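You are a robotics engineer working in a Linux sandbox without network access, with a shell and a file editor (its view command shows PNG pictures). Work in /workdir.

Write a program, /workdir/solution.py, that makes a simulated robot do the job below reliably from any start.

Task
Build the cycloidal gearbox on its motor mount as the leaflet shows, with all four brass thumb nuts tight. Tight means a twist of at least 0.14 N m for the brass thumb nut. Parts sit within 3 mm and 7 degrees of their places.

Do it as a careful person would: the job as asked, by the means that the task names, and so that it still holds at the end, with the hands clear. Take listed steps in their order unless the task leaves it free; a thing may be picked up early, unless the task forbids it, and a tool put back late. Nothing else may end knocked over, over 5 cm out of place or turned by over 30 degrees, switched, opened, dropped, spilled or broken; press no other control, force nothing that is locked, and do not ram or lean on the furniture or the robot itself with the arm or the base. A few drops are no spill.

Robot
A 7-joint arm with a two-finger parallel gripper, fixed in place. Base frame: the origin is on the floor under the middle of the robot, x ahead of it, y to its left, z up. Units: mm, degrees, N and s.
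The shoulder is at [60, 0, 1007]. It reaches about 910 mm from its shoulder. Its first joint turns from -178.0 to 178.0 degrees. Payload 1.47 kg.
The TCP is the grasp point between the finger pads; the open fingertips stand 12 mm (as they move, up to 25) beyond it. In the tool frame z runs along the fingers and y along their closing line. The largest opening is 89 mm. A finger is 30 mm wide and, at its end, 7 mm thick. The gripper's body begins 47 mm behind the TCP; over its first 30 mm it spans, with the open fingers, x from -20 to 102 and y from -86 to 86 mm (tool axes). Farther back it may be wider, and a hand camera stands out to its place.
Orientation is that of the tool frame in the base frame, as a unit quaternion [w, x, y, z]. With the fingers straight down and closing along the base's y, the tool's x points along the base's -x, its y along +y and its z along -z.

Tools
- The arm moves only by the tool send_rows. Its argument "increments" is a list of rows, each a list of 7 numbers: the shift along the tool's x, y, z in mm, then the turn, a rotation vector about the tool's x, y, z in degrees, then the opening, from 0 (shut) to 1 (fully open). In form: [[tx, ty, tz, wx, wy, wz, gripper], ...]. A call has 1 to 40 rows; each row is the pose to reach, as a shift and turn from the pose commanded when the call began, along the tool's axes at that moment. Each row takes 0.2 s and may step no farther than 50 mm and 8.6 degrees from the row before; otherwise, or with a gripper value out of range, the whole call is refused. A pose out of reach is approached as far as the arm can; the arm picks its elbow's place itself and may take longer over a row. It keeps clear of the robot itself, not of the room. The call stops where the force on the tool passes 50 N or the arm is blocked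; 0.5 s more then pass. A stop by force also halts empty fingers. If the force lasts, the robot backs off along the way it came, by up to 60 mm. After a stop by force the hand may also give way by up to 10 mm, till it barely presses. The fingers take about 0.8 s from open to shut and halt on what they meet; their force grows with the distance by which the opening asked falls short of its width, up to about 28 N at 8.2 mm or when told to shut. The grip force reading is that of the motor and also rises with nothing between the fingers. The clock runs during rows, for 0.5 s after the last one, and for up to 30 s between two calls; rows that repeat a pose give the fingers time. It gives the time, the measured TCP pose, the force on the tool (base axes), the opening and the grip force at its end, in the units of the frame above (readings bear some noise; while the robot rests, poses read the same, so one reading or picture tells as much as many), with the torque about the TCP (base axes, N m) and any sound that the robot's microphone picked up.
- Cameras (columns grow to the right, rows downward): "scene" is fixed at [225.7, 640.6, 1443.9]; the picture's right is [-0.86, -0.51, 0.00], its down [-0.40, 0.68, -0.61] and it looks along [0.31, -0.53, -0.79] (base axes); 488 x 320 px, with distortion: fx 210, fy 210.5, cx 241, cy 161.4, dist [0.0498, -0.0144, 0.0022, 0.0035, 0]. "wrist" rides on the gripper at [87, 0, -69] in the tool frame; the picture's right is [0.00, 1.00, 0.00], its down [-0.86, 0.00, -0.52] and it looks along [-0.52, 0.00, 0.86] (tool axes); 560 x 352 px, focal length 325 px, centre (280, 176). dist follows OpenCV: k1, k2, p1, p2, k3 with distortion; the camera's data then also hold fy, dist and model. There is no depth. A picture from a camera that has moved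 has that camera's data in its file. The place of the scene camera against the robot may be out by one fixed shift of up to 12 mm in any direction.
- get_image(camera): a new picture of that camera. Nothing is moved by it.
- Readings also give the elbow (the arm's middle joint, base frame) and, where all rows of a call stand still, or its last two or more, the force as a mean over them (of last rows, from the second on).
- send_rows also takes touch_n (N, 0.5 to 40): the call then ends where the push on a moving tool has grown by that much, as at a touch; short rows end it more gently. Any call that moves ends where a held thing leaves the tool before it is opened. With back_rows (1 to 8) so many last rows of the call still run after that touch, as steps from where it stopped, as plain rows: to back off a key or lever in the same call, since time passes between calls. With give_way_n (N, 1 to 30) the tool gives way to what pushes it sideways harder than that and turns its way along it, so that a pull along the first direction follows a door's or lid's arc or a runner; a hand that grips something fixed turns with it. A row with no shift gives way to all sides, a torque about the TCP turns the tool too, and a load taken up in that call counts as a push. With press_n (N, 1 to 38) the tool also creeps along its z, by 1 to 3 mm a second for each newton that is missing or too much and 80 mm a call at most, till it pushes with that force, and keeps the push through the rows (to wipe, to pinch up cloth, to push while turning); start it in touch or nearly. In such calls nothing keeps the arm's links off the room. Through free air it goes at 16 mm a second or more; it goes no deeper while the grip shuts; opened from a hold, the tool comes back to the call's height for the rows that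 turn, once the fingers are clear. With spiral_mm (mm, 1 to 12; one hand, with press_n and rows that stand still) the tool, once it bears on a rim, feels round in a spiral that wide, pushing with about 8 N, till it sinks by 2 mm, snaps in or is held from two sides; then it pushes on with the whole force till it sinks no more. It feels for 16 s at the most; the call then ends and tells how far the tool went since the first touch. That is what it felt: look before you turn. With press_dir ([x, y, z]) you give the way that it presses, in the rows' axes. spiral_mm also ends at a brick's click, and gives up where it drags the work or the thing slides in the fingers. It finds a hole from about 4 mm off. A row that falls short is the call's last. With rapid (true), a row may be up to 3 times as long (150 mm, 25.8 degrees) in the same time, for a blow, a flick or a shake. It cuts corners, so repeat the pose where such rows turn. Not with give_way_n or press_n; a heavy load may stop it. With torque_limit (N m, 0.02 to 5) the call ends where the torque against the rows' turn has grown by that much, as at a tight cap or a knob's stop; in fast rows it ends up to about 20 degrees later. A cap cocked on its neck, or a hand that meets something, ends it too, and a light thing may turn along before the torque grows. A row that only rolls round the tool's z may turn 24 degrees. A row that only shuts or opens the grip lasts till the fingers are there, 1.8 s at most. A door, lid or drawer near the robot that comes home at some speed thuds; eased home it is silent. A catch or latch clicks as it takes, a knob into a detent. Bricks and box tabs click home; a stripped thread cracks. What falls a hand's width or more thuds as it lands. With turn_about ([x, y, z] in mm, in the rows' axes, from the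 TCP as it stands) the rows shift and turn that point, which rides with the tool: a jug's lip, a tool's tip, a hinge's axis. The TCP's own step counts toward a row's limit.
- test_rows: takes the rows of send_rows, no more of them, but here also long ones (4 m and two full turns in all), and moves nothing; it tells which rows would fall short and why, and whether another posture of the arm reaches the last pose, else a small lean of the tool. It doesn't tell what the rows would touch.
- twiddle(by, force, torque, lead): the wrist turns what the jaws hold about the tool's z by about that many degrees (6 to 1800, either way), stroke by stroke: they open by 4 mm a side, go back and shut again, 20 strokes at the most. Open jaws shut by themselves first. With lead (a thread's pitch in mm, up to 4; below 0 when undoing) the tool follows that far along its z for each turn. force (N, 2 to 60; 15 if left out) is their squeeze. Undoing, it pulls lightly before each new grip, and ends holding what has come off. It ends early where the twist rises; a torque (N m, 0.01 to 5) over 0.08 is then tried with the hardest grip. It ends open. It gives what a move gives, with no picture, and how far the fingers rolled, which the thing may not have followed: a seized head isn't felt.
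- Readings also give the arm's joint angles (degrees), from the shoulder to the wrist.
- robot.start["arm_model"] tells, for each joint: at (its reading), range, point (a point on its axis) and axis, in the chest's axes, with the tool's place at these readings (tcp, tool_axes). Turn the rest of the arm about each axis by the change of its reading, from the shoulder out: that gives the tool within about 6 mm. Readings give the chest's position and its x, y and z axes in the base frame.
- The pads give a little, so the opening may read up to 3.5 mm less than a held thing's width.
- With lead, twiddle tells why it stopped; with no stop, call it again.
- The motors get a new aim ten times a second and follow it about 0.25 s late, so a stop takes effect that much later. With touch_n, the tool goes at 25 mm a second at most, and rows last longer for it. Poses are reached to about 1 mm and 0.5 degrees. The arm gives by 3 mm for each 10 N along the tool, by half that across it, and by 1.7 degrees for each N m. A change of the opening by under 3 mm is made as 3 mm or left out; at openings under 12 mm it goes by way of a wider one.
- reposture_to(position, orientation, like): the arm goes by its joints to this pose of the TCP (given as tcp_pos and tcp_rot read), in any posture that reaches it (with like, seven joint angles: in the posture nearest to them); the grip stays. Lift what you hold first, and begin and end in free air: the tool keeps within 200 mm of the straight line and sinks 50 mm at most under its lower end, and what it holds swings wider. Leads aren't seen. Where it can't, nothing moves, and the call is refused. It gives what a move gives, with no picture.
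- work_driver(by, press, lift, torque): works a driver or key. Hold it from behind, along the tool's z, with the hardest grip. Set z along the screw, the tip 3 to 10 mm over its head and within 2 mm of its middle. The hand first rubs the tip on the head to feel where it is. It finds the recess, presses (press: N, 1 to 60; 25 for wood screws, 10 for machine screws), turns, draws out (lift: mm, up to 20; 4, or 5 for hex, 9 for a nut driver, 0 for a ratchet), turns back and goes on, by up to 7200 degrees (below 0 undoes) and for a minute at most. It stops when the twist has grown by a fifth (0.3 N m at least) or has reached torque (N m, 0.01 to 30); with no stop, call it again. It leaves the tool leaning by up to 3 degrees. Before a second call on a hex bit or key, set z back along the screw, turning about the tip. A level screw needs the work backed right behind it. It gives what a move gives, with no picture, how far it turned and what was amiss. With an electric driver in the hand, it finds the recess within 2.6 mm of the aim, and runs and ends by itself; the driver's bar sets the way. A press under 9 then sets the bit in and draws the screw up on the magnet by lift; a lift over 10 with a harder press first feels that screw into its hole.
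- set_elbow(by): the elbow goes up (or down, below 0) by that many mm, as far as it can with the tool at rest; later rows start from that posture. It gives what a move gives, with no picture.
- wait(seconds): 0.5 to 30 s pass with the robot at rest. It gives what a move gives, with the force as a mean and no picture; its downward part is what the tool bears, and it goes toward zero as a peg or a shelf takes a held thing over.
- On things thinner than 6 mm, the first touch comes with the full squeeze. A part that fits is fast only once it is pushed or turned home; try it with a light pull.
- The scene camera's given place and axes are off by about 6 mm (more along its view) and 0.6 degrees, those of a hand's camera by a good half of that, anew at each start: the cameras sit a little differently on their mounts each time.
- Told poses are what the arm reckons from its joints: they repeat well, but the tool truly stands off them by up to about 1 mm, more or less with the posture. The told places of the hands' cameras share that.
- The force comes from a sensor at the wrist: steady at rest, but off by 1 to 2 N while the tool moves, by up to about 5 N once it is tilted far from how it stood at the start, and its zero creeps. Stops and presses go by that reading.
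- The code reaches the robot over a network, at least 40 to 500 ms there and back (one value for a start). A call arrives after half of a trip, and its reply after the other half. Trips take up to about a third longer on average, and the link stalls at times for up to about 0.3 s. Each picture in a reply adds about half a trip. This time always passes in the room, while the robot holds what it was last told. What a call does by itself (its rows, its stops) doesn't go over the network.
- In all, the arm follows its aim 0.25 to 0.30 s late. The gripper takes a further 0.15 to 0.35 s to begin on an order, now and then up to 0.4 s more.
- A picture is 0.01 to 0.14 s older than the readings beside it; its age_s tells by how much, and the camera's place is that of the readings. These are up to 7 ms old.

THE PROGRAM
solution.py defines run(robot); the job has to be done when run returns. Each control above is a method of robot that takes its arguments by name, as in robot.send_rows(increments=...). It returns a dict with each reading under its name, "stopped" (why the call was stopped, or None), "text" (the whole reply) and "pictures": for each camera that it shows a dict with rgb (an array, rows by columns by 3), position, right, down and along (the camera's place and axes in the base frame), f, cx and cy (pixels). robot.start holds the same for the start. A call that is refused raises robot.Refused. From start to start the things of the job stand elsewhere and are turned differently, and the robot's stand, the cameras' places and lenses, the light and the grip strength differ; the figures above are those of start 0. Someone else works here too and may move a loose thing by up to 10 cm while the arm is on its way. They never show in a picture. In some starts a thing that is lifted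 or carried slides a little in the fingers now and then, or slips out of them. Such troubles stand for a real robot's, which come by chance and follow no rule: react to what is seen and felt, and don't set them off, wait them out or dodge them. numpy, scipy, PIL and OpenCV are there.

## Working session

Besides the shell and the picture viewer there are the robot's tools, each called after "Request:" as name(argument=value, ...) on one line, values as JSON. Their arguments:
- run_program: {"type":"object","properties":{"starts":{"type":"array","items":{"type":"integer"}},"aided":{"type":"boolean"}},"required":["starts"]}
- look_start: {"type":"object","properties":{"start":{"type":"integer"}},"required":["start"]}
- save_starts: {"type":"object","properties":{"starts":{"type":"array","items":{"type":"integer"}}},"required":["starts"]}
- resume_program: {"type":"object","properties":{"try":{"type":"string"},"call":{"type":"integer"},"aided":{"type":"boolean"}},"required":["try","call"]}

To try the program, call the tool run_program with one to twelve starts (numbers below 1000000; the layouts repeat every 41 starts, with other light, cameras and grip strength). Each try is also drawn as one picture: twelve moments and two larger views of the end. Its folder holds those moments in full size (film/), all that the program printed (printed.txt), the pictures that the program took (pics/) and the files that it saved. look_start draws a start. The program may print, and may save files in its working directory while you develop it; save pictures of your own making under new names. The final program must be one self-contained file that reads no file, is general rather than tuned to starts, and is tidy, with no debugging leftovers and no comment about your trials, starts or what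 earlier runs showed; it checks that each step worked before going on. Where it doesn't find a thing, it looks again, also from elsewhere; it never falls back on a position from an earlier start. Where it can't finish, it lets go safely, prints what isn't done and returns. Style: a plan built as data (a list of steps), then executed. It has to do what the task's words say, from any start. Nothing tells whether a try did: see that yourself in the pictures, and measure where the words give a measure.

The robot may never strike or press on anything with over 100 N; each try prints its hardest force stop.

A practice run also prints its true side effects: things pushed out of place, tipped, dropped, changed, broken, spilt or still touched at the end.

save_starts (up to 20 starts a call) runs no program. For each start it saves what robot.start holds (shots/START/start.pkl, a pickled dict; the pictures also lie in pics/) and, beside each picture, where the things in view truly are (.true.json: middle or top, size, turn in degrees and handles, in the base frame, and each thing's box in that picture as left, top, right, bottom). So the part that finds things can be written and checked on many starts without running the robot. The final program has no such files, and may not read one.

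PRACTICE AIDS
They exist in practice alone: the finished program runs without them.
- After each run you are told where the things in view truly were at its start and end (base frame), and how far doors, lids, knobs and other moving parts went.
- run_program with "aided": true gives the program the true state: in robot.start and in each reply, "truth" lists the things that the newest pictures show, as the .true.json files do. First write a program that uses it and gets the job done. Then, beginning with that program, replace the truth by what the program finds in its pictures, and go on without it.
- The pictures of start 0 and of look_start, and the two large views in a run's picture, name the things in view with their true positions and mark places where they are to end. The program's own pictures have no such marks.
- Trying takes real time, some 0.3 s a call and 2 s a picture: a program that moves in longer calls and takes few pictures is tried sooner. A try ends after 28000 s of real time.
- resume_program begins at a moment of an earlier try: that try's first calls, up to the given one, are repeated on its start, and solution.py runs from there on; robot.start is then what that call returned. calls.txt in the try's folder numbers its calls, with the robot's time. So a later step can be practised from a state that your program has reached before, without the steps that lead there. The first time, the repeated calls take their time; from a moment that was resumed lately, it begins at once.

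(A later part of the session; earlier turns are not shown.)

```bash
cd /workdir && cat src/40_bench.py src/45_grasps.py
```

```text
# ---------------------------------------------------------------- the bench

LOOSE = {RACK: 1, COVER: 1, ORANGE_DISC: 1, TEAL_DISC: 1, FLANGE: 1, BUSH: 2, NUT: 4,
         RED_CAM: 1, BLUE_CAM: 1, PIN: 8}
MAP_STEP = 4.0
SHELF_HALF = 25.0        # a small part may come to rest on a thing of this half width
CLEAR_SIGHT = 0.68       # score of a sighting that leaves no doubt
STRAY_CREDIT = 0.17      # a silhouette scores so much less than an outline


@dataclass(eq=False)
class Thing:
    kind: Kind
    pose: np.ndarray
    score: float = 1.0
    square: bool = True      # whether it is known to stand level
    lean: float = 0.0
    views: tuple = ()        # the pictures in which a fallen thing was found

    def points(self, own):
        return placed(leaning(own, self.lean), self.pose)

    @property
    def middle(self):
        return self.points(self.kind.height / 2 * UP)

    def blocks(self):
        """The room that it takes, as (pose, half sizes, height)."""
        kind = self.kind
        if self.lean:
            hull = leaning(kind.hull, self.lean)
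            length, width, height = np.ptp(hull, axis=0)
            foot = placed(hull.min(0) + [length / 2, width / 2, 0], self.pose)
            return [(np.r_[foot, self.pose[3]], (length / 2, width / 2, 0), height)]
        if kind.ledge:
            return [(self.pose, kind.half, kind.ledge), (self.pose, (kind.width / 2,) * 3, kind.height)]
        return [(self.pose, kind.half, kind.height)]


@lru_cache(maxsize=None)
def hand_points(opening):
    """Points on the hull of the fingers, the gripper and its camera, in the tool frame."""
    points = []
    for back in (0, *range(8, 70, 6)):
        thickness = np.interp(back, [0, 8, 27, 56], [8, 13, 13, 42])
        points += [[x, way * (opening / 2 + y), tip_reach(opening) - back]
                   for x in np.linspace(-1, 1, 5) * (15 if back < 45 else 20)
                   for y in (1, thickness / 2, thickness) for way in (-1, 1)]
    points += [[x, y, z] for x, z in ((-20, -67), (-20, -57), (-20, -47), (-7, -47), (7, -47), (20, -47))
               for y in np.linspace(-1, 1, 17) * (opening / 2 + 42)]
    points += [[x, y, -47] for x in np.linspace(32, 102, 8) for y in np.linspace(-35, 35, 8)]
    points += [polar(1, angle, z) * [40, 55, 1] for angle in range(0, 360, 10)
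               for z in (-77, -87, -97, -107, -120, -140, -240)]
    return np.array(points)


def distance_outside(points, pose, half):
    """How far points lie outside a rounded rectangle, as seen from above."""
    over = np.abs((points - pose[:3]) @ spin(pose[3]))[..., :2] - (np.array(half[:2]) - half[2])
    return np.linalg.norm(np.maximum(over, 0), axis=-1) + np.minimum(over.max(-1), 0) - half[2]


class Bench:
    """What is known of the bench: the mat, the leaflet, the mount and the loose things."""

    def __init__(self, mount):
        self.mount = mount
        self.leaflet = None
        self.things, self.built = [], []
        self.racked = list(RACK_HOLES)
        self.fallen = set()      # the kinds of which one has slipped out of the fingers
        self.tried = []          # places and tool yaws at which the present step has had no luck
        self.grid = level_grid(mount, 600, MAP_STEP, BENCH_Z)
        self.mat = np.zeros(self.grid.shape[:2], bool)
        self.seen = np.zeros(self.grid.shape[:2], bool)

    def all(self, kind):
        return [thing for thing in self.things if thing.kind is kind]

    def left(self, kind):
        """How many things of a kind lie loose."""
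        return LOOSE[kind] - sum(thing.kind is kind for thing in self.built) - len(self.racked) * (kind is PIN)

    def lacks(self, kind):
        return sum(thing.score > CLEAR_SIGHT for thing in self.all(kind)) < self.left(kind)

    def tries(self, thing):
        return [yaw for place, yaw in self.tried if apart(place, thing.middle) < 15]

    def take_in(self, view, kinds):
        """Adds what a view shows of the mat and of things that stand on it."""
        green, shown = greenness(cv2.blur(view.sample(view.rgb, self.grid), (2, 2))), view.shows(self.grid)
        if (green[shown] > 0.12).any():
            self.mat |= shown & (green > np.median(green[shown & (green > 0.12)]) - 0.1)
        self.seen |= shown
        middle = view.place + view.axes[:, 2] * (self.mount[2] - view.place[2]) / view.axes[2, 2]
        span = 0.85 * np.linalg.norm(middle - view.place)
        for kind in kinds:
            step = 1.0 if kind.half[1] < 15 else 1.5 if kind.half[0] < 40 else 2.0
            for score, pose in spot(view, kind, middle, span, step, 0.5) if kind is not PIN else ():
                if self.past_plate(pose[:3] + kind.height * UP, view.place) > 0:
                    self.add(Thing(kind, pose, score, square=kind not in self.fallen))

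    def past_plate(self, start, end):
        """By how much a line passes the mount's plate."""
        line = np.linspace(start, end, 100)
        at_plate = np.abs(line[:, 2] - self.mount[2] - PLATE + 4) < 4
        return distance_outside(line[at_plate], self.mount, MOUNT.half).min(initial=np.inf)

    def covers(self, points):
        """Whether the mount's plate is over any of these points."""
        low = points[..., 2] < self.mount[2] + PLATE / 2
        return bool(np.any(low & (distance_outside(points, self.mount, MOUNT.half) < 4)))

    def strays(self, views, kind, near, span):
        """What may be parts of a kind round a place, however and on whatever they lie; the likeliest first."""
        sights = [(view, likeness(view, kind)) for view in views]
        points, found = glimpses(sights, kind, near, span), []
        points = points[self.air(points) > max(2.5, min(kind.width, kind.height) / 4)]
        while len(points) and len(found) < (8 if kind is PIN else 4):
            point = points[0]
            clear = [(view, images) for view, images in sights
                     if view.shows(points[:1])[0] and self.past_plate(point, view.place) > 0]
            score, pose, lean = lying(clear if len(clear) > 1 else sights, kind, point, self.floor)
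            found.append(Thing(kind, pose, score + STRAY_CREDIT, False, lean, tuple(views)))
            for taken in (point, found[-1].middle):
                points = points[np.linalg.norm(points - taken, axis=1) > kind.size]
        return [thing for thing in sorted(found, key=lambda thing: -thing.score)
                if thing.score > 0.57 and self.air(thing.middle[None])[0] > -3.5
                and self.air(thing.points(np.vstack(kind.body[:2]))).min() > -4.5]

    def add(self, new):
        """Keeps the clearest sightings, as many as the kit has. Only a fallen part may overlap another kind."""
        if not self.may_rest(new):
            return
        if any(other.score > new.score and self.explains(other, new) for other in self.things):
            new.score = min(new.score, CLEAR_SIGHT)
        new.score -= 0.04 * len(self.tries(new))
        kept = []
        for thing in sorted(self.things + [new], key=lambda thing: -thing.score):
            alike = [other for other in kept if other.kind is thing.kind]
            rivals = alike if thing.kind in self.fallen else kept
            if len(alike) < self.left(thing.kind) and not any(self.explains(other, thing) for other in rivals):
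                kept.append(thing)
        self.things = kept

    def remove(self, *things):
        self.things = [thing for thing in self.things if thing not in things]

    def build_in(self, kind, pose):
        self.built.append(Thing(kind, pose))
        self.things = [thing for thing in self.things if thing.kind is not kind or self.may_rest(thing)]

    @staticmethod
    def explains(thing, other):
        """Whether the other sighting may be a piece of this thing."""
        (pose, half, _), (other_pose, other_half, _) = thing.blocks()[0], other.blocks()[0]
        level = abs(pose[2] - other_pose[2]) < 5 or half[1] < SHELF_HALF or thing.kind is other.kind
        gap = distance_outside(other_pose[:3], pose, half) - min(other_half[:2])
        return level and gap < -4 and other_half[1] < 2 * half[1]

    def floor(self, points):
        """The height at which a part would come to rest if it fell from each of these points."""
        return np.max([np.where((distance_outside(points, pose, half) < 0) & (points[:, 2] > pose[2] + height - 3),
                                pose[2] + height, self.mount[2])
                       for pose, half, height in self.blocks() if min(half[:2]) >= SHELF_HALF], 0)

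    def may_rest(self, thing):
        """Whether a sighting is on the mat or on top of something, and is not of a fitted part."""
        pose, half, _ = thing.blocks()[0]
        near = [7, 7, max(7, thing.kind.height / 2)]
        if any(other.kind is thing.kind and all(abs(other.middle - thing.middle) < near) for other in self.built):
            return False
        outside = distance_outside(self.grid, pose, half)
        round_it = (outside > 3) & (outside < 20)
        return self.air(pose[None, :3])[0] < 8 or (round_it.any() and self.mat[round_it].mean() > 0.35)

    def find_leaflet(self):
        """Finds the leaflet's foot as a notch of its width in the mat."""
        evidence = np.where(self.mat, 1, np.where(self.seen, -1, 0)).astype(np.float32)
        offsets = level_grid((0, 0), LEAFLET_HALF + 50, MAP_STEP, 0)
        best = 0.55
        for yaw in np.arange(0, 360, 2.0):
            x, y, _ = np.moveaxis(offsets @ spin(yaw), -1, 0)
            out, behind = np.abs(x) - LEAFLET_HALF, (y > 0) & (y < 28)
            areas = [(1, (out < 0) & (y < 0) & (y > -16)), (-1, (out < 0) & behind),
                     (1, (out > 0) & (out < 24) & behind), (-1, (out < 0) & (out > -24) & behind)]
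            kernel = sum(sign * area / area.sum() for sign, area in areas) / 4
            score = cv2.filter2D(evidence, -1, kernel.astype(np.float32), borderType=cv2.BORDER_CONSTANT)
            if score.max() > best:
                best, self.leaflet = score.max(), np.r_[self.grid.reshape(-1, 3)[score.argmax()], yaw]

    def blocks(self, without=None):
        """Everything in the way, as (pose, half sizes, height)."""
        blocks = [(self.mount, (68, 52, 0), 5), (self.mount, (22, 22, 0), PLATE), (self.mount, (4, 4, 4), SHAFT_TOP),
                  (self.mount + [0, 0, PLATE - 10, 0], MOUNT.half, 10)]
        for angle in (45, 135, 225, 315):
            post = np.r_[placed(polar(STUD_CIRCLE, angle), self.mount), 0]
            blocks += [(post, (6, 6, 6), POST_TOP), (post, (3, 3, 3), STUD_TOP)]
        for rack in self.all(RACK):
            blocks += [(np.r_[placed(hole, rack.pose), 0], PIN.half, PIN.height) for hole in self.racked]
        return blocks + [block for thing in self.things + self.built if thing is not without for block in thing.blocks()]

    def air(self, points, without=None):
        """How far each point is from anything known."""
        return np.min([np.maximum(distance_outside(points, pose, half), np.abs(points[:, 2] - pose[2] - height / 2) - height / 2)
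                       for pose, half, height in self.blocks(without)], 0)

    def clearance(self, points, without=None):
        """The least air round points that come down from above."""
        least = min(np.maximum(distance_outside(points, pose, half), points[:, 2] - pose[2] - height).min()
                    for pose, half, height in self.blocks(without))
        if self.leaflet is not None:
            x, y, z = ((points - self.leaflet[:3]) @ spin(self.leaflet[3])).T
            off_face = (z * LEAFLET_DEPTH - y * LEAFLET_HEIGHT) / np.hypot(LEAFLET_DEPTH, LEAFLET_HEIGHT)
            outside = np.maximum.reduce([off_face, np.abs(x) - LEAFLET_HALF, z - LEAFLET_HEIGHT])
            least = min(least, outside.min() - 8)
        return float(least)

    def room(self, point, yaw, tilt, opening, without=None, sidestep=0):
        """How much air the hand has round it on its way to a pose: down, and then by a sidestep against its yaw."""
        points = hand_points(round(opening)) @ attitude(yaw, tilt).T + point
        level = [self.air(points + polar(way * np.sign(sidestep), yaw), without).min()
                 for way in range(0, abs(sidestep), 15)]
        return min([self.clearance(points + polar(sidestep, yaw), without), *[min(air, 2 * air) for air in level]])

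    def free_spot(self, near, without):
        """A roomy place on the mat within easy reach."""
        air = cv2.distanceTransform(binary_fill_holes(self.mat).astype(np.uint8), cv2.DIST_L2, 5) * MAP_STEP
        for pose, half, height in self.blocks(without):
            air = np.minimum(air, distance_outside(self.grid, pose, half) - (35 if height > 55 else 0))
        reach = np.linalg.norm(self.grid[..., :2] - SHOULDER[:2], axis=-1)
        merit = np.minimum(air, 75) - np.maximum(np.abs(reach - 495) - 70, 0) - np.abs(reach - 495) / 50
        merit -= np.linalg.norm(self.grid[..., :2] - near[:2], axis=-1) / 20
        return self.grid.reshape(-1, 3)[merit.argmax()]


# ---------------------------------------------------------------- grasps

APPROACH = 60.0          # the last of the way down is felt for
SIDESTEP = 60            # the level way by which the fingers get under the mount's plate
FINGER_HALF = 15.0
WIDEST = 70.0
TILTS = -70.0, 28.0      # so far the hand can lean either way just over the mat


@dataclass(eq=False)
class Seat:
    kind: Kind
    at: np.ndarray        # where the part's foot ends, in the mount's frame
    entry: float          # height at which its foot first meets what guides it
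    twists: tuple = (0,)  # turns at which it is offered

    def pose(self, mount):
        return np.r_[placed(self.at, mount), mount[3]]


@dataclass
class Grasp:
    thing: Thing
    yaw: float
    tilt: float
    offset: np.ndarray    # the thing's foot in the tool frame
    twist: float          # the thing's yaw less the tool's
    width: float
    worth: float
    direct: bool = False     # whether the thing can go to its seat as it is held
    seated: float = 0.0      # its yaw there
    righting: float = 0.0    # change of tilt that stands a fallen thing up
    slack: float = 0.0       # so much wider the fingers are as they come down
    sidestep: int = 0

    def point(self, pose, yaw):
        """Where the TCP stands when the thing is at a pose."""
        return pose[:3] - attitude(yaw, self.tilt) @ self.offset

    def room(self, bench):
        return bench.room(self.point(self.thing.pose, self.yaw), self.yaw, self.tilt, self.width + self.slack,
                          self.thing, self.sidestep)

    def carried(self, point, yaw, tilt):
        """The thing as it is when the tool is at a pose."""
        return replace(self.thing, pose=np.r_[point + attitude(yaw, tilt) @ self.offset, yaw + self.twist],
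                       lean=self.thing.lean - polar(tilt - self.tilt, self.twist)[0])


def upright_grasp(thing, yaw, tilt, shift):
    """A leaning hand takes a low thing with the lower corners of its fingers; a shifted one, with their edges."""
    kind, axes = thing.kind, attitude(yaw, tilt)
    lean, tips = max(abs(axes[2, 0]), 1e-6), kind.tips + 2 * bool(shift)
    aside, ahead = np.sign(tilt) * max(0.0, FINGER_HALF - (tips - kind.ledge - 1) / lean), shift
    if tilt < -45:
        ahead = (-tilt - 40) / 5
    elif kind in DISCS and thing.square and tilt:
        ahead = -max(placed(kind.outline, [0, 0, 0, thing.pose[3] - yaw]), key=lambda row: row[1])[0]
    offset = [aside, 0, tip_reach(kind.width)] + polar(ahead, yaw, -tips) @ axes
    direct = thing.square and not shift and (-15 if kind is PIN else 0) <= tilt <= 0
    return Grasp(thing, yaw, tilt, offset, thing.pose[3] - yaw, kind.width, -abs(offset[0]) / 3, direct)


def upright_grasps(thing):
    tilts = (8, 16, *range(-10, -50, -5)) if thing.square else (16, *range(-10, -80, -10))
    plumb, tilted = [(0, 0), (0, -9), (0, 9)], [(tilt, 0) for tilt in tilts]
    if thing.kind in DISCS and thing.square:
        families = [(90, 180 / 7, plumb), (0, 180 / 7, tilted)]
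    else:
        families = [(0, 10 if thing.square else 22.5, plumb + [(-5, 0)] + tilted)]
    for first, period, manners in families:
        for yaw in yaws_round(easy_yaw(thing.pose), thing.pose[3] + first, period, 162):
            yield from (upright_grasp(thing, yaw, *manner) for manner in manners)


def righting(thing, twist, tilt):
    """The change of tilt after which a fallen thing settles on its foot, or an upturned one on its side, and its worth."""
    rests = thing.kind.rests
    goals = (rests[-2], 360 - rests[-2]) if thing.lean > 150 else (0,) if 180 in rests else (0, 180)
    needed = [tilt + polar(thing.lean - goal, twist)[0] for goal in goals]
    short, final = min((abs(each - np.clip(each, *TILTS)), np.clip(each, *TILTS)) for each in needed)
    return (final - tilt, 30 - short / 5) if short < (1 if thing.kind is PIN else 31) else (0.0, 0.0)


def fallen_grasps(thing, floor):
    """Grasps across the widest piece of a fallen thing: the pads have to reach past its axis."""
    piece = thing.kind.body[0]
    width = 2 * np.hypot(*piece[0, :2])
    if width > WIDEST:
        return
    axis = thing.points(np.arange(piece[0, 2] + 0.5, piece[-1, 2])[:, None] * UP)
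    for yaw in yaws_round(easy_yaw(thing.pose), thing.pose[3], 30 if thing.lean == 180 else 180, 162):
        twist = 0 if thing.lean == 180 else thing.pose[3] - yaw
        for tilt in (28, 20, 10, 0, -15, -30, -45, -62):
            axes, (turn, worth) = attitude(yaw, tilt), righting(thing, twist, tilt)
            for station, aside in product(axis[3::10] if len(axis) > 12 else [axis.mean(0)], (-12, -6, 0, 6, 12)):
                edge = station + np.array([[-FINGER_HALF - aside], [FINGER_HALF - aside]]) * axes[:, 0]
                depth = min(6, (edge[:, 2].min() - floor - 1.3) / -axes[2, 2])
                tips = edge.mean(0) + depth * axes[:, 2]
                x, _, z = ((axis - tips) @ axes).T
                held = ((np.abs(x) < FINGER_HALF) & (z < 0) & (z > -30)).sum()
                offset = (thing.pose[:3] - tips) @ axes + tip_reach(width) * UP
                grasp = Grasp(thing, yaw, tilt, offset, twist, width, worth + min(held, 12) / 2, righting=turn)
                corner = attitude(yaw, tilt + turn)[2] @ [FINGER_HALF * np.sign(tilt + turn), 0, tip_reach(width)]
                fall = grasp.carried(np.zeros(3), yaw, tilt + turn).points(thing.kind.hull)[:, 2].min() - corner
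                grasp.worth -= max(fall, 0) * (5 if thing.kind is PIN else 1)
                if held >= 5 and z.min() > -55:
                    yield grasp


def end_grasps(thing, floor):
    """Grasps of a lying thing by its two ends."""
    block = Thing(replace(thing.kind, width=thing.kind.height, tips=1.3), np.r_[thing.middle[:2], floor, 0], square=False)
    for yaw, tilt in product(yaws_round(easy_yaw(thing.pose), thing.pose[3] + 90, 180, 162), range(0, -80, -10)):
        grasp = upright_grasp(block, yaw, tilt, 0)
        offset = grasp.offset + (thing.pose - block.pose)[:3] @ attitude(yaw, tilt)
        yield replace(grasp, thing=thing, offset=offset, twist=thing.pose[3] - yaw)


def yaws_round(middle, first, period, span):
    return np.arange(middle - span + (first - middle + span) % period, middle + span, period)


def seatings(bench, seat, grasp):
    """The ways in which a thing held so goes to its seat, as (merit, the thing's yaw)."""
    kind, goal = seat.kind, seat.pose(bench.mount)
    for yaw in yaws_round(easy_yaw(goal), goal[3] - (grasp.twist if kind.period else 0), kind.period or 45, 150):
        point = grasp.point(goal, yaw)
        if in_reach(point + 20 * UP, yaw, grasp.tilt, spare=0):
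            room = bench.room(point, yaw, grasp.tilt, kind.width + 6, grasp.thing)
            if room > 0.5:
                yield 20 + min(room, 4) - ((yaw - easy_yaw(goal)) / 90) ** 2, yaw + grasp.twist


def ways_to_take(bench, thing):
    """All grasps of a thing that are in reach."""
    floor, covered = bench.floor(thing.middle[None])[0], bench.covers(thing.points(thing.kind.hull))
    grasps = list(fallen_grasps(thing, floor) if thing.lean else upright_grasps(thing))
    for grasp in grasps + list(end_grasps(thing, floor) if abs(thing.lean - 90) < 20 else ()):
        point = grasp.point(thing.pose, grasp.yaw)
        sidestep = covered * max(SIDESTEP, -SIDESTEP, key=lambda way: apart(point + polar(way, grasp.yaw), bench.mount))
        stations = point, point + polar(sidestep, grasp.yaw, APPROACH)
        if all(in_reach(station, grasp.yaw, grasp.tilt) for station in stations):
            yield from (replace(grasp, slack=slack, sidestep=sidestep, direct=grasp.direct and not covered)
                        for slack in (14, 7))


def plan_grasp(bench, thing, seat):
    """The roomiest easy grasp; one that also serves at the seat is preferred."""
    def ease(grasp):
        tried = sum(np.exp(-((grasp.yaw - yaw) / 40) ** 2) for yaw in bench.tries(thing))
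        rolled = (grasp.yaw - easy_yaw(thing.pose)) / 90
        return grasp.worth + grasp.slack / 2 - rolled ** 2 - abs(grasp.tilt) / 5 - 10 * tried

    best = -np.inf, None
    for grasp in sorted(ways_to_take(bench, thing), key=ease, reverse=True):
        if ease(grasp) + 6 + 24 * grasp.direct <= best[0]:
            continue
        room = grasp.room(bench)
        merit = ease(grasp) + min(room, 12) / 2 - 8 * max(0, 3 - room)
        if seat and grasp.direct and merit + 24 > best[0]:
            gain, grasp.seated = max(seatings(bench, seat, grasp), default=(0, 0))
            grasp.direct, merit = gain > 0, merit + gain
        if room > -4 and merit > best[0]:
            best = merit, grasp
    if best[1] is None:
        bench.tried.append((thing.middle, np.inf))
        raise Trouble(f"the hand cannot get at the {thing.kind.name}")
    return best[1]


def drawn_in(point, yaw, tilt, spare=6.0):
    """The point, or else the nearest one toward the shoulder that is in reach."""
    points = (point + polar(way, easy_yaw(point)) for way in range(0, 300, 5))
    return next((point for point in points if in_reach(point, yaw, tilt, spare)), point)


def route(start, end, bends=2):
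    """Poses [x, y, z, yaw, tilt] that lead to the end without leaving the arm's reach."""
    if not bends or all(in_reach(pose[:3], *pose[3:], spare=2) for pose in np.linspace(start, end, 12)[1:]):
        return [end]
    middle = (start + end) / 2
    middle[:3] = drawn_in(middle[:3], *middle[3:], spare=40)
    return route(start, middle, bends - 1) + route(middle, end, bends - 1)
```

```bash
cd /workdir && cat src/50_job.py; cat dev/rec.py; cat dev/ed.py
```

```text
# ---------------------------------------------------------------- the work

TRAVEL_HEIGHTS = 950.0, 1020.0, 1100.0
ATTEMPTS = 10
PUSH = 10.0
SLIDE = 4.5              # so far a part may hang lower in the fingers than it was gripped
HOME = 1.8               # a part whose top is felt this near its right height is in place
PITCH = 1.0
NUT_TORQUE, LEAST_TORQUE = 0.21, 0.17
# Views of the mount that calibrate the hand camera: roll, tilt, distance, pixel.
MOUNT_VIEWS = [(0, -28, 190, (0, 0)), (0, 0, 260, (150, -60)), (0, 0, 260, (-150, -60)), (-120, 0, 200, (0, 0)),
               (-60, 0, 180, (0, -60)), (120, 0, 200, (0, 0)), (60, 0, 230, (0, 70)), (0, 0, 200, (0, 0))]
# Places that together show the mat: to the right of the mount, and beyond it.
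MAT_VIEWS = [(-200, -110, 0), (-200, 70, 0), (0, 150, 0), (230, 70, 0), (230, -110, 0), (0, -150, 0)]
# Places on the mount and under its plate, where a part that slipped out may lie.
NOOKS = [PLATE * UP] + [polar(42, angle, 8) for angle in (0, 90, 180, 270)]


class Job:
    def __init__(self, robot):
        self.robot, self.hand = robot, Hand(robot)
        self.bench = None
        self.grasp = None        # how the thing in the hand is held
        self.presented = None    # the last seat to which a part was brought
        self.retries = 0         # how often the present step has gone amiss
        self.lost_at = {}        # for each kind, where one was last known to be

    # ------------------------------------------------------------ getting about

    def is_free(self, start, end):
        """Whether the hand, and what it holds, pass well clear of everything between two poses."""
        bench, grasp = self.bench, self.grasp
        for *point, yaw, tilt in np.linspace(start, end, 2 + int(np.abs(end - start).max() / 12)):
            if not grasp:
                room = bench.room(point, yaw, tilt, FULL_OPENING) - 30
            else:
                hull = grasp.carried(point, yaw, tilt).points(grasp.thing.kind.hull)
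                room = min(bench.room(point, yaw, tilt, grasp.width, grasp.thing), bench.clearance(hull, grasp.thing),
                           hull[:, 2].min() - bench.mount[2])
            if room < 14:
                return False
        return True

    def travel(self, point, yaw, tilt, **manner):
        """Goes through free air to a pose over a point. A part is carried low, so that it cannot fall far."""
        hand = self.hand
        for z in np.arange(hand.at[2], hand.at[2] + 280, 8) if self.grasp else TRAVEL_HEIGHTS:
            start = np.r_[drawn_in(np.r_[hand.at[:2], max(z, hand.at[2])], hand.yaw, hand.tilt), hand.yaw, hand.tilt]
            end = np.r_[drawn_in(np.r_[point[:2], max(z, point[2])], yaw, tilt), yaw, tilt]
            poses = [start] + route(start, end)
            if all(map(self.is_free, poses, poses[1:])):
                break
        for pose in poses if start[2] > hand.at[2] + 5 else poses[1:]:
            hand.move(pose[:3], *pose[3:], **(manner if pose is end else {}))
            if abs(hand.joints[2]) > (60 if self.grasp else 25):
                self.raise_elbow()

    def raise_elbow(self):
        hand = self.hand
        high = drawn_in(np.r_[hand.at[:2], max(hand.at[2], TRAVEL_HEIGHTS[0] + 30 * hand.holding)], hand.yaw, hand.tilt)
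        with suppress(Trouble):
            hand.move(high)
        with suppress(self.robot.Refused):
            hand.square_up(high, hand.yaw, max(hand.tilt, easy_tilt(high)))
        hand.stand(2)

    def look_over(self, aim):
        """Takes a wide picture of the bench round a place."""
        yaw, tilt = easy_yaw(aim), easy_tilt(aim)
        self.hand.opening = FULL_OPENING
        self.travel(viewpoint(aim, 420, yaw, tilt), yaw, tilt, rest=3)
        return self.hand.look()

    def look_down(self, point, yaw, tilt):
        self.hand.opening = FULL_OPENING
        self.travel(point, yaw, tilt, rest=4)
        return self.hand.look()

    def outlooks(self, aim, thing, tilts, distances, pixel=(0, 0)):
        """Poses from which a place can be seen, as (merit, point, yaw, tilt)."""
        for distance, yaw, tilt in product(distances, easy_yaw(aim) + np.arange(-150, 151, 15), tilts):
            point = viewpoint(aim, distance, yaw, tilt, pixel)
            sight = np.linspace(aim, point + attitude(yaw, tilt) @ CAMERA_AT, 30)[1:]
            merit = min(self.bench.clearance(sight, thing), 25) + 2 * min(self.bench.room(point, yaw, tilt, FULL_OPENING), 25)
            merit += 100 * in_reach(point, yaw, tilt) - abs(yaw - easy_yaw(point)) / 20 - distance / 12
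            yield merit + 8 * min(self.bench.past_plate(aim, sight[-1]), 15), point, yaw, tilt

    def look_from(self, point, yaw, tilt):
        self.hand.opening = FULL_OPENING
        self.travel(point, yaw, tilt)
        self.hand.move(drawn_in(point, yaw, tilt), rest=4, touch_n=10)
        return self.hand.look()

    def look_round(self, aim):
        """Takes four near pictures of a place, from sides as unlike as can be."""
        def merit(outlook):
            along = [attitude(yaw, tilt) @ CAMERA_AXES[:, 2] for *_, yaw, tilt in (outlook, *chosen)]
            return outlook[0] + 150 * min((np.linalg.norm(along[0] - other) for other in along[1:]), default=0) ** 0.5

        tilts = (22, 11, 0) if self.bench.covers(aim) else np.linspace(0, easy_tilt(aim), 3)
        outlooks, chosen = list(self.outlooks(aim, None, tilts, (280, 340))), []
        reached = [outlook for outlook in outlooks if in_reach(*outlook[1:]) and self.bench.room(*outlook[1:], FULL_OPENING) > 15]
        for _ in range(4):
            chosen.append(max(reached or outlooks, key=merit))
        chosen.sort(key=lambda outlook: outlook[2], reverse=self.hand.yaw > easy_yaw(aim))
        return [self.look_from(*outlook[1:]) for outlook in chosen]

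    # ------------------------------------------------------------ finding

    def sight_mount(self):
        hand, bearing = self.hand, mat_bearing(self.robot.start["pictures"]["scene"])
        hand.opening = FULL_OPENING
        hand.rise(TRAVEL_HEIGHTS[-1])
        for swing in (0, -30, 30, -60, 60):
            aim = SHOULDER * [1, 1, 0] + polar(550, bearing + swing, BENCH_Z)
            hand.square_up(viewpoint(aim, 460, easy_yaw(aim), -25), easy_yaw(aim), -25)
            view = hand.look_at(aim, 450, easy_yaw(aim), -25)
            for score, pose in match(view, MOUNT, aim, 330, 2.0)[:1]:
                dbg("sight", score)
                if score > 0.5:
                    hand.gains = colour_gains(view, pose)
                    return refine([view], MOUNT, pose, windows=(4.0, 2.0))[0]
        raise Trouble("the motor mount is not seen")

    def find_mount(self):
        """Measures the mount, and with it the hand camera, by sight and by a touch on its washer."""
        hand, mount = self.hand, self.sight_mount()
        centre = mount[:3] + PLATE * UP
        views = [hand.look_at(centre, distance, easy_yaw(centre) + roll, tilt, pixel)
                 for roll, tilt, distance, pixel in MOUNT_VIEWS]
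        hand.lens, mount = calibrate(views, mount)
        mount[3] = shaft_flat(views[0], mount)
        hand.opening = 24
        touching = mount[:3] + (WASHER + tip_reach(hand.opening)) * UP
        hand.move(touching + 45 * UP, rest=2)
        if not hand.move(touching + 5 * UP, touch_n=4) or hand.creep(-10 * UP, 2):
            raise Trouble("the mount is not felt where it is seen")
        higher = hand.at[2] - touching[2]
        hand.lens[:3] -= higher * CAMERA_AXES[2]
        self.bench = Bench(mount + [0, 0, higher, 0])
        dbg("lens", hand.lens, "mount", self.bench.mount, higher)

    def mat_places(self):
        mount = self.bench.mount
        facing = easy_yaw(mount) + 90
        return placed(MAT_VIEWS, [*mount[:3], facing + wrap(mount[3] - facing, 90)])

    def survey(self):
        for aim in self.mat_places():
            self.bench.take_in(self.look_over(aim), LOOSE)
        self.bench.find_leaflet()

    def search(self, kind, places):
        """Looks over some places, then closely, till all things of a kind are in clear sight."""
        bench = self.bench
        for aim in places:
            if bench.lacks(kind) and kind is not PIN:
                bench.take_in(self.look_over(aim), [kind])
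        for aim in places:
            if bench.lacks(kind) and kind is not RACK:
                views = self.look_round(aim)
                doubtful = [thing for thing in bench.all(kind) if thing.score <= CLEAR_SIGHT]
                bench.remove(*doubtful)
                for thing in bench.strays(views, kind, aim, 150) + doubtful:
                    bench.add(thing)
        dbg("search", [(t.kind.name[:6], t.lean, *map(int, t.middle), round(float(t.score), 2)) for t in bench.all(kind)])

    def lose(self, thing, where):
        self.bench.remove(thing)
        self.lost_at[thing.kind] = [np.r_[where[:2], self.bench.floor(where[None])], *self.lost_at.get(thing.kind, [])[-1:]]

    def measure(self, thing, seat):
        """Looks at a standing thing from above; gives the picture if it is still there."""
        bench, kind = self.bench, thing.kind
        if kind is RACK:
            view = self.look_down(thing.pose, easy_yaw(thing.pose) + 30 * (len(bench.tried) % 3), -10)
        else:
            grasp = plan_grasp(bench, thing, seat)
            view = self.look_down(grasp.point(thing.pose, grasp.yaw), grasp.yaw, min(grasp.tilt, 0))
        for score, pose in match(view, kind, thing.pose[:3], 14, 0.6 if kind.half[1] < 30 else 1.0)[:1]:
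            dbg("look", score)
            if score > 0.75 or (score > 0.6 and has_colour(view, kind, pose)):
                thing.pose = refine([view], kind, pose)[0]
                thing.square = kind is RACK or len(bench.tries(thing)) < 2
                dbg("A", "Up", thing.pose)
                return view
        return None

    def examine(self, thing):
        """Looks all round a thing that may not stand level; tells whether it is still there."""
        bench, kind = self.bench, thing.kind
        views, earlier, thing.views = self.look_round(thing.middle), thing.views, ()
        bench.remove(thing)
        score, pose = standing(views, kind, thing.middle - kind.height / 2 * UP)
        over = pose[2] - bench.floor(pose[None, :3] + 5 * UP)[0] if score else 0
        dbg("standing", score, pose, over)
        if score > 0.6 and over > -kind.height / 2:
            thing.pose, thing.lean = pose, 0
            if kind is NUT and over < -2:
                thing.pose[2], thing.lean = pose[2] - over + kind.height, 180
        else:
            strays = list(filter(bench.may_rest, bench.strays([*views, *earlier], kind, thing.middle, 25 + kind.size)))
            if not strays:
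                return False
            thing.pose, thing.lean = strays[0].pose, strays[0].lean
            dbg("lying", strays[0].score, thing.middle, thing.pose[3], thing.lean)
        thing.square = not thing.lean and abs(thing.pose[2] - bench.mount[2]) < 2 and len(bench.tries(thing)) < 2
        if thing.square:
            thing.pose[2] = bench.mount[2]
        bench.things.append(thing)
        return True

    def locate(self, kind, seat):
        """A loose thing of that kind that has just been measured, and the picture of it."""
        bench = self.bench
        elsewhere = [*self.mat_places(), *(placed(NOOKS, bench.mount) if kind in bench.fallen else [])]
        for _ in range(4):
            self.search(kind, self.lost_at.get(kind, []))
            if not any(thing.score > CLEAR_SIGHT or kind not in self.lost_at for thing in bench.all(kind)):
                last = self.lost_at.get(kind, [self.hand.at])[0]
                self.search(kind, sorted(elsewhere, key=lambda place: apart(place, last)))
                elsewhere = []
            if not bench.all(kind):
                break
            thing = max(bench.all(kind), key=lambda thing: thing.score + (apart(thing.middle, bench.mount) < 70))
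            there = thing.square or self.examine(thing)
            view = self.measure(thing, seat) if there and thing.square else None
            if view or (there and not thing.square):
                thing.score = 1.0 - 0.12 * len(bench.tries(thing))
                return thing, view
            bench.tried.append((thing.middle, self.hand.yaw))
            self.lose(thing, thing.middle)
        raise Trouble(f"no loose {kind.name} is found")

    def next_pin(self, seat):
        """A pin that has fallen, if it can be had, or else one from the rack."""
        bench = self.bench
        rack, view = self.locate(RACK, seat)

        def pin(hole):
            return Thing(PIN, np.r_[placed(hole, rack.pose), rack.pose[3]])

        bench.racked = [hole for hole in RACK_HOLES if len(bench.tries(pin(hole))) < 2
                        and any(score > 0.5 for score, _ in match(view, PIN, pin(hole).pose[:3], 3, 0.5))]
        if not bench.racked or (bench.left(PIN) > 0 and 0 < self.retries < 4):
            return self.locate(PIN, seat)[0]
        return pin(bench.racked.pop(len(bench.tried) % len(bench.racked)))

    # ------------------------------------------------------------ taking and setting down

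    def held_pose(self):
        return np.r_[self.hand.at + self.hand.axes @ self.grasp.offset, self.hand.yaw + self.grasp.twist]

    def take(self, grasp):
        hand, thing, name = self.hand, grasp.thing, grasp.thing.kind.name
        point, opening = grasp.point(thing.pose, grasp.yaw), grasp.width + grasp.slack
        outside = point + polar(grasp.sidestep, grasp.yaw)
        dbg("take", thing.pose, "roll", grasp.yaw - easy_yaw(point), "tilt", grasp.tilt, grasp.righting, grasp.direct, "room", grasp.room(self.bench), opening, grasp.offset, grasp.sidestep)
        if apart(hand.at, outside) > 20 or abs(hand.yaw - grasp.yaw) > 20 or hand.at[2] < TRAVEL_HEIGHTS[0] - 10:
            self.travel(outside, grasp.yaw, max(grasp.tilt, easy_tilt(point)))
        hand.opening = opening
        self.bench.tried.append((thing.middle, grasp.yaw))
        hand.move(outside + APPROACH * UP, grasp.yaw, grasp.tilt, rest=3)
        try:
            for station in (outside, point) if grasp.sidestep else (point,):
                arrived = hand.move(station, grasp.yaw, grasp.tilt, touch_n=4)
                if not arrived and np.linalg.norm(hand.at - station) > (2.5 if thing.square else 5):
                    raise Trouble(f"the hand met something on its way to the {name}")
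            if thing.kind is PIN and thing.lean:
                hand.creep(-2 * UP, 2, step=0.7)
            self.close_on(grasp)
        finally:
            if grasp.sidestep:
                hand.move([*outside[:2], hand.at[2] + 8], touch_n=12)
        if not hand.creep(20 * UP, 15, step=5):
            hand.grip(opening)
            raise Trouble(f"the {name} does not come up")
        self.bench.tried.pop()

    def close_on(self, grasp):
        hand, thing, self.grasp = self.hand, grasp.thing, grasp
< truncated lines 282-342 >
..., seat)[0]
            if thing.kind is FLANGE and plan_grasp(self.bench, thing, seat).direct:
                _, *pose = max(self.outlooks(thing.pose[:3], thing, (18,), (240, 290, 340), (0, 60)), key=lambda outlook: outlook[0])
                thing.pose[3] = flange_yaw(self.look_from(*pose), thing.pose)
            self.take(plan_grasp(self.bench, thing, seat))
            if self.grasp.direct:
                return
            self.set_down()
        raise Trouble(f"the {seat.kind.name} cannot be held as its seat needs it")

    # ------------------------------------------------------------ building

    def present(self, seat):
        """Carries the part over its seat and gives the tool's yaw. A large part may have turned on the way."""
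        hand, grasp, goal = self.hand, self.grasp, seat.pose(self.bench.mount)
        yaw = grasp.seated - grasp.twist
        if apart(hand.at, goal) > 160:
            self.travel(grasp.point(goal, yaw) + polar(125, heading(hand.at - goal[:3])), yaw, grasp.tilt)
        self.presented = seat
        self.travel(grasp.point(goal, yaw), yaw, grasp.tilt, pace=16)
        hand.move(grasp.point(goal, yaw) + (max(seat.entry, STUD_TOP) - seat.at[2] + 12) * UP, rest=2)
        if seat.kind in (*DISCS, COVER):
            view, held = hand.look(), self.held_pose()
            for score, pose in match(view, seat.kind, held[:3], 9, 0.8, held[3] + np.arange(-21, 22, 3))[:1]:
                turned = refine([view], seat.kind, pose, rise=3)[0][3] - held[3]
                dbg("in hand", score, refine([view], seat.kind, pose, rise=3)[0] - held)
                if score > 0.3:
                    grasp.twist, yaw = grasp.twist + turned, yaw - turned
        return yaw

    def short_of(self, seat):
        return self.held_pose()[2] - seat.pose(self.bench.mount)[2]

    def offer(self, seat, yaw):
        """Lowers the part toward its seat till it bears; gives how far it is from home."""
        hand, home = self.hand, self.grasp.point(seat.pose(self.bench.mount), yaw)
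        over = np.r_[home[:2], min(hand.at[2] + 4.5, home[2] + seat.entry - seat.at[2] + 8)]
        hand.rise(over[2])
        hand.move(over, yaw, self.grasp.tilt, rest=3)
        hand.creep((home[2] - 0.6 - hand.at[2]) * UP, 0.55 * seat.kind.push, step=0.24 * seat.kind.push)
        dbg("offer", (self.held_pose() - seat.pose(self.bench.mount))[:3])
        return self.short_of(seat)

    def work_home(self, seat, yaw):
        """Offers the part at each of its turns, then presses and feels round where it went deepest.

        Gives the tool's yaw in the middle of the part's play."""
        depths = []
        for twist in seat.twists:
            depths.append((self.offer(seat, yaw + twist), twist))
            if depths[-1][0] < SLIDE:
                break
        for _, twist in sorted(depths)[:3]:
            if abs(self.hand.yaw - yaw - twist) > 1:
                self.offer(seat, yaw + twist)
            for width in (0, 3, 4.5, 0, 3):
                force = PUSH if self.short_of(seat) < seat.entry - seat.at[2] - 5 else seat.kind.push
                if width and self.short_of(seat) > SLIDE:
                    self.hand.press(force, 3, spiral_mm=width)
                    dbg("spiral", (self.held_pose() - seat.pose(self.bench.mount))[:3])
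                elif not width and self.short_of(seat) > 1.2:
                    self.hand.press(force, 9)
                    dbg("pressed", (self.held_pose() - seat.pose(self.bench.mount))[:3])
            if self.short_of(seat) <= SLIDE:
                return yaw + twist + 4 * np.sign(twist)
        raise Trouble(f"the {seat.kind.name} stays {self.short_of(seat):.0f} mm over its seat")

    def square_cam(self):
        """Draws the seated disc sideways, so that the flat of its cam lies on that of the shaft."""
        hand, middle = self.hand, self.hand.at
        hand.move(middle - polar(3, self.bench.mount[3]), rest=2)
        dbg("nudge", (hand.at - middle) @ spin(self.bench.mount[3]), hand.force @ spin(self.bench.mount[3]))
        hand.move(middle - polar(0.3, self.bench.mount[3]), rest=1)

    def feel_top(self, seat):
        """Feels for the part in its seat with the fingertips; gives how much too high it stands."""
        hand, kind, goal = self.hand, seat.kind, seat.pose(self.bench.mount)
        yaw = hand.yaw if apart(hand.at, goal) < 10 else easy_yaw(goal)
        top = goal[:3] + (kind.height + tip_reach(kind.probe)) * UP
        if kind in CAMS:
            top[:2] = self.bench.mount[:2]
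        if apart(hand.at, goal) >= 10:
            self.travel(top, yaw, 0)
        hand.opening = kind.probe
        hand.move(top + 50 * UP, yaw, 0, rest=3)
        if hand.move(top + 5 * UP, touch_n=3) and hand.creep(-9 * UP, 2, step=1.5):
            hand.rise(top[2] + 50)
            dbg("felt nothing")
            return -np.inf
        if HOME < hand.at[2] - top[2] < SLIDE + 1 and kind is not NUT:
            hand.press(PUSH, 9)
        high = hand.at[2] - top[2]
        dbg("felt", high)
        hand.rise(top[2] + 50)
        return high

    def sits(self, seat, trusted=True):
        """Whether the part is felt in its place. One that stands too high, or is not trusted, is taken off again."""
        high, goal = self.feel_top(seat), seat.pose(self.bench.mount)
        self.presented = None
        if trusted and abs(high) < HOME:
            self.bench.build_in(seat.kind, goal)
            return True
        if high > -HOME:
            self.take(plan_grasp(self.bench, Thing(seat.kind, goal + [0, 0, 0.7 * high, 0], square=False), None))
            self.set_down()
        return False

    def fit_part(self, stages, finish=None):
        """Takes a part through its stages, of which the last is its seat."""
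        seat = stages[-1]
        if self.presented is seat and self.slipped_home(seat):
            return
        self.fetch(seat)
        yaw = self.present(seat)
        for stage in stages:
            yaw = self.work_home(stage, yaw)
        if finish:
            finish(self)
        thing = self.grasp.thing
        self.bench.remove(thing)
        self.let_go(seat.kind.width + 6)
        if not self.sits(seat):
            self.drop(thing)
            raise Trouble(f"the {seat.kind.name} is not felt in its place")

    def start_nut(self, seat):
        """Leaves the fingers round a nut that stands on the stud."""
        hand, on_thread = self.hand, seat.entry - seat.at[2] - 1
        high = self.feel_top(seat) if self.presented is seat else -np.inf
        if high > -HOME:
            hand.grip(NUT.width + 12)
            point = seat.pose(self.bench.mount)[:3] + (high + NUT.tips + tip_reach(NUT.width)) * UP
            if not hand.move(point, touch_n=4):
                raise Trouble("the hand met something over the stud")
            return
        self.fetch(seat)
        if self.offer(seat, self.present(seat)) > on_thread:
            felt = hand.press(8, 3, spiral_mm=3)
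            dbg("spiral", felt[18:40], (self.held_pose() - seat.pose(self.bench.mount))[:3])
            if self.short_of(seat) > on_thread and "held from two sides" not in felt:
                raise Trouble("the thumb nut does not find its stud")
        self.bench.remove(self.grasp.thing)
        self.grasp = None

    def screw_on(self, seat):
        self.start_nut(seat)
        for _ in range(7):
            stopped = self.hand.twiddle(by=1800, lead=PITCH, torque=NUT_TORQUE)
            if stopped:
                break
        self.let_go(NUT.width + 10)
        slipping = re.search(r"at about ([\d.]+) N m", stopped)
        if "torque asked" not in stopped and not (slipping and float(slipping[1]) >= LEAST_TORQUE):
            raise Trouble(f"the thumb nut did not get tight: {stopped or 'the twist did not rise'}")
        if abs(self.feel_top(seat)) > HOME:
            raise Trouble("the thumb nut is not felt down on the cover")
        self.bench.build_in(NUT, seat.pose(self.bench.mount))

    # ------------------------------------------------------------ when things go amiss

    def drop(self, thing):
        """Notes that a thing has got away somewhere under the hand."""
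        self.lose(thing, self.hand.at)
        self.bench.fallen.add(thing.kind)
        self.grasp = None

    def slipped_home(self, seat):
        """Whether a part lost over its seat has gone home. A flat one feels the same beside it, so it is taken again."""
        kind, flat = seat.kind, seat.kind.height < 10
        if flat:
            self.search(kind, self.lost_at.get(kind, [])[:1])
        self.presented = None
        return self.bench.lacks(kind) and self.sits(seat, trusted=not flat)

    def clear_hand(self):
        """Leaves the hand empty and in free air."""
        hand, grasp = self.hand, self.grasp
        if hand.at[2] < TRAVEL_HEIGHTS[0] - APPROACH:
            with suppress(Trouble):
                hand.move(drawn_in(hand.at + APPROACH * UP, hand.yaw, hand.tilt), touch_n=25)
        if grasp and not hand.holding:
            self.drop(grasp.thing)
        if abs(hand.joints[2]) > 60 or hand.joints[5] < -20:
            self.raise_elbow()
        if hand.holding:
            self.set_down()

    def attempt(self, step):
        """Does a step, afresh where it goes amiss; tells whether it is done."""
        if self.bench:
            self.bench.tried.clear()
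        for self.retries in range(ATTEMPTS + 1):
            try:
                if self.retries:
                    self.clear_hand()
                if self.retries < ATTEMPTS:
                    step.action(self, *step.arguments)
                    return True
            except (Trouble, self.robot.Refused) as trouble:
                print(f"{step.what}: {trouble}")
        return False


# ---------------------------------------------------------------- the plan

@dataclass(eq=False)
class Step:
    what: str
    action: object
    arguments: tuple = ()


def fitting(kind, at, entry, finish=None, which=""):
    return Step(f"fit {kind.name}{which}", Job.fit_part, ([Seat(kind, at, entry)], finish))


def layer(cam, disc, throw, z, which):
    at = np.array([throw, 0, z])
    return [fitting(cam, at, SHAFT_TOP), fitting(BUSH, at, z + 9, which=which),
            fitting(disc, at, z + 9, Job.square_cam)]


PLAN = [
    Step("find the motor mount", Job.find_mount),
    Step("find the parts", Job.survey),
    *layer(RED_CAM, ORANGE_DISC, THROW, WASHER, " 1"),
    *layer(BLUE_CAM, TEAL_DISC, -THROW, WASHER + 9, " 2"),
    *[fitting(PIN, polar(PIN_CIRCLE, 45 * k, PLATE - 10), WASHER + 18, which=f" {k + 1}") for k in range(8)],
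    Step("fit output flange", Job.fit_part,
         ([Seat(FLANGE, np.array([-THROW, 0, WASHER + 9]), WASHER + 18, (0, 8.6, -8.6, 17.1, -17.1, 25.7)),
           Seat(FLANGE, (WASHER + 1) * UP, WASHER + 9, (0, 3, -3))],)),
    fitting(COVER, POST_TOP * UP, WASHER + 1 + FLANGE.height),
    *[Step(f"screw on thumb nut {k + 1}", Job.screw_on,
           (Seat(NUT, polar(STUD_CIRCLE, angle, POST_TOP + COVER.ledge), STUD_TOP),))
      for k, angle in enumerate((45, 225, 135, 315))],
]


def run(robot):
    job = Job(robot)
    for number, step in enumerate(PLAN):
        if not job.attempt(step):
            print("Not done:", "; ".join(step.what for step in PLAN[number:]))
            return
    print("The gearbox is built and its four thumb nuts are tight.")


# ---- dev wrapper
import pickle as _pk, time as _tm, traceback as _tb
class _Rec:
    def __init__(s, robot):
        s._r=robot; s.start=robot.start; s.Refused=robot.Refused; s.log=[('start',{},s._slim(robot.start))]; s.n=0
    def _slim(s,r):
        r=dict(r)
        if r.get('pictures'):
            r['pictures']={c:{**p,'rgb':cv2.imencode('.png',np.asarray(p['rgb']))[1]} for c,p in r['pictures'].items()}
        return r
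    def __getattr__(s,name):
        def call(**kw):
            try: r=getattr(s._r,name)(**kw)
            except s.Refused as e:
                s.log.append((name,kw,{'refused':str(e)})); dbg('REFUSED',name,e); raise
            s.n+=1; s.log.append((name,kw,{**s._slim(r),'n':s.n}))
            if name!='get_image' and 'tcp_pos' in r:
                o={k:v for k,v in kw.items() if k not in('increments','position','orientation','like')}
                _LOG.append(f"   #{s.n} {name[:4]} t{r['time_s']} {r['tcp_pos']} F{r['contact_force']} Mz{r['moment'][2]} w{r['width']} j3={r['joint angles'][2]} j7={r['joint angles'][6]} {o or ''} {(r['stopped'] or '').replace('stopped in row','row').replace('the force on the tool changed by as much as was asked','TOUCH').split('; the commanded')[0][:200]}")
            return r
        return call
_LOG=[]; _R=None
def dbg(*a):
    _LOG.append(f"@{_R.n if _R else 0} "+' '.join(str(np.round(x,2)) if isinstance(x,(np.ndarray,float,np.floating)) else str(x) for x in a))
np.set_printoptions(suppress=True,linewidth=200)
_run=run
_KINDS={k.name:k for k in list(globals().values()) if isinstance(k,Kind)}
_RESUME=globals().get('RESUME'); _DONE=[0]
def _dump(job,done):
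    b=job.bench; t=lambda L:[(x.kind.name,x.pose,x.score) for x in L if not x.lean]
    _pk.dump(dict(done=done,lens=job.hand.lens,opening=job.hand.opening,bench={**{k:v for k,v in b.__dict__.items() if k not in('grid','fallen')},'things':t(b.things),'built':t(b.built)}),open(f'state_{_R.n}.pkl','wb'))
    dbg('=== state',_R.n,'done',done)
def _restore(job):
    st=_pk.load(open(f'/workdir/runs/{_RESUME[0]}/state_{_RESUME[1]}.pkl','rb')); _R.n=_RESUME[1]
    job.bench=Bench(st['bench']['mount']); job.bench.__dict__.update(st['bench']); job.hand.lens=st['lens']; job.hand.opening=st['opening']; _DONE[0]=st['done']
    for n in('things','built'): setattr(job.bench,n,[Thing(_KINDS[a],b,c) for a,b,c in st['bench'][n]])
_att=Job.attempt; _print=print
def print(*a): str(a[0]).endswith('dropped') or _print(*[str(x)[:150] if not str(x).startswith(('Trace',' ')) else x for x in a]); dbg('PRINT',*a)
def _attempt(job,step):
    if _RESUME and job.bench is None: _restore(job)
    i=PLAN.index(step) if step in PLAN else 50
    if i<_DONE[0] or i in globals().get('SKIP',()): return True
    dbg('--- step',i,step.what); ok=_att(job,step)
    if job.bench and i in globals().get('DUMP',(1,15)): _dump(job,i+1)
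    return ok
Job.attempt=_attempt
def run(robot):
    global _R
    _R=_Rec(robot); t=_tm.time(); c=_tm.process_time()
    try: _run(_R)
    except Exception: _print(_tb.format_exc()[-500:]); dbg(_tb.format_exc())
    finally:
        _pk.dump(_R.log,open('rec.pkl','wb')); open('log.txt','w').write('\n'.join(_LOG)+'\n')
        print('real s',round(_tm.time()-t),'cpu',round(_tm.process_time()-c))
def sub(p,*pairs):
    p='/workdir/src/'+p; s=open(p).read()
    for a,b in zip(pairs[::2],pairs[1::2]):
        assert a in s,a
        s=s.replace(a,b)
    open(p,'w').write(s)
def cut(p,a,b,new):
    p='/workdir/src/'+p; s=open(p).read(); i=s.index(a); j=s.index(b,i) if b else len(s)
    open(p,'w').write(s[:i]+new+s[j:])
```

```bash
cd /workdir && sed -n 275,350p src/50_job.py; diff -r src dev/src_039 && echo same; ls runs | tail -20
```

```text
        if not hand.creep(20 * UP, 15, step=5):
            hand.grip(opening)
            raise Trouble(f"the {name} does not come up")
        self.bench.tried.pop()

    def close_on(self, grasp):
        hand, thing, self.grasp = self.hand, grasp.thing, grasp
        hand.grip(0)
        grasp.offset = np.where([1, 0, 1], (thing.pose[:3] - hand.at) @ hand.axes, grasp.offset)
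        grasp.twist += grasp.yaw - hand.yaw
        width, (less, more) = hand.width, (3.5, 3.5) if thing.square else (4.5, 6)
        if not grasp.width - less < width < grasp.width + more:
            hand.grip(grasp.width + grasp.slack)
            raise Trouble(f"the fingers stopped {width:.0f} mm apart on the {thing.kind.name}")

    def set_down(self):
        """Stands the held thing on a roomy place of the mat."""
        hand, bench, grasp = self.hand, self.bench, self.grasp
        thing, place = grasp.thing, bench.free_spot(hand.at, grasp.thing)
        tilt, opening = grasp.tilt + grasp.righting, grasp.width + 10

        def landing(yaw):
            carried = grasp.carried(np.zeros(3), yaw, tilt)
            return place - np.r_[carried.middle[:2], carried.points(thing.kind.hull)[:, 2].min()]

        def merit(yaw):
            point = landing(yaw)
            room = min(bench.room(point, yaw, tilt, opening, thing), 25)
            folded = abs(abs(yaw - easy_yaw(place)) - 90 * (tilt < -45))
            ease = min(stretch(point, yaw, tilt), 320) / 10 - folded / 10 - abs(yaw - hand.yaw) / 20
            return room + ease + 100 * in_reach(point + APPROACH * UP, yaw, tilt)

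        yaw = max(easy_yaw(place) + np.arange(-120, 121, 20), key=merit)
        point = landing(yaw)
        self.travel(point + APPROACH * UP * bool(grasp.righting), yaw, max(tilt, easy_tilt(point)))
        hand.move(point + (APPROACH if tilt else 20) * UP, yaw, tilt, rest=1)
        if hand.move(point + 8 * UP, touch_n=4):
            hand.creep(-20 * UP, 1.5)
        dbg("set down", self.held_pose(), hand.at - point, "roll", yaw - easy_yaw(place), tilt, hand.joints)
        thing.pose, thing.lean = np.r_[place, hand.yaw + grasp.twist], 0
        bench.remove(thing)
        bench.things.append(thing)
        self.let_go(opening)
        hand.move([*hand.at[:2], TRAVEL_HEIGHTS[0] - 10], tilt=max(tilt, easy_tilt(point)))

    def let_go(self, opening):
        hand = self.hand
        hand.grip(opening)
        self.grasp = None
        hand.move(drawn_in(hand.at + APPROACH * UP, hand.yaw, hand.tilt), rest=2)

    def make_room(self, kind):
        """Sets aside a loose part that stands close by a place where a thing of that kind could not be had."""
        bench = self.bench
        for thing in bench.things:
            pose, half, _ = thing.blocks()[0]
            close = any(distance_outside(place, pose, half) < kind.size + 15 for place, _ in bench.tried)
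            if close and thing.square and thing.kind not in (kind, RACK) and self.measure(thing, None):
                self.take(plan_grasp(bench, thing, None))
                self.set_down()
                return

    def fetch(self, seat):
        """Gets a part into the hand as its seat needs it, by way of a better place where need be."""
        if self.retries in (3, 5, 7):
            self.make_room(seat.kind)
        for _ in range(6):
            thing = self.next_pin(seat) if seat.kind is PIN else self.locate(seat.kind, seat)[0]
            if thing.kind is FLANGE and plan_grasp(self.bench, thing, seat).direct:
                _, *pose = max(self.outlooks(thing.pose[:3], thing, (18,), (240, 290, 340), (0, 60)), key=lambda outlook: outlook[0])
                thing.pose[3] = flange_yaw(self.look_from(*pose), thing.pose)
            self.take(plan_grasp(self.bench, thing, seat))
            if self.grasp.direct:
                return
            self.set_down()
        raise Trouble(f"the {seat.kind.name} cannot be held as its seat needs it")
same
038_start1040
038_start1056
038_start1075
038_start1085
038_start1094
038_start37
039_start1038
039_start1098
039_start50
039_start51
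039_start52
039_start53
039_start54
039_start55
039_start56
039_start57
039_start58
039_start59
040_start53
041_start53
```

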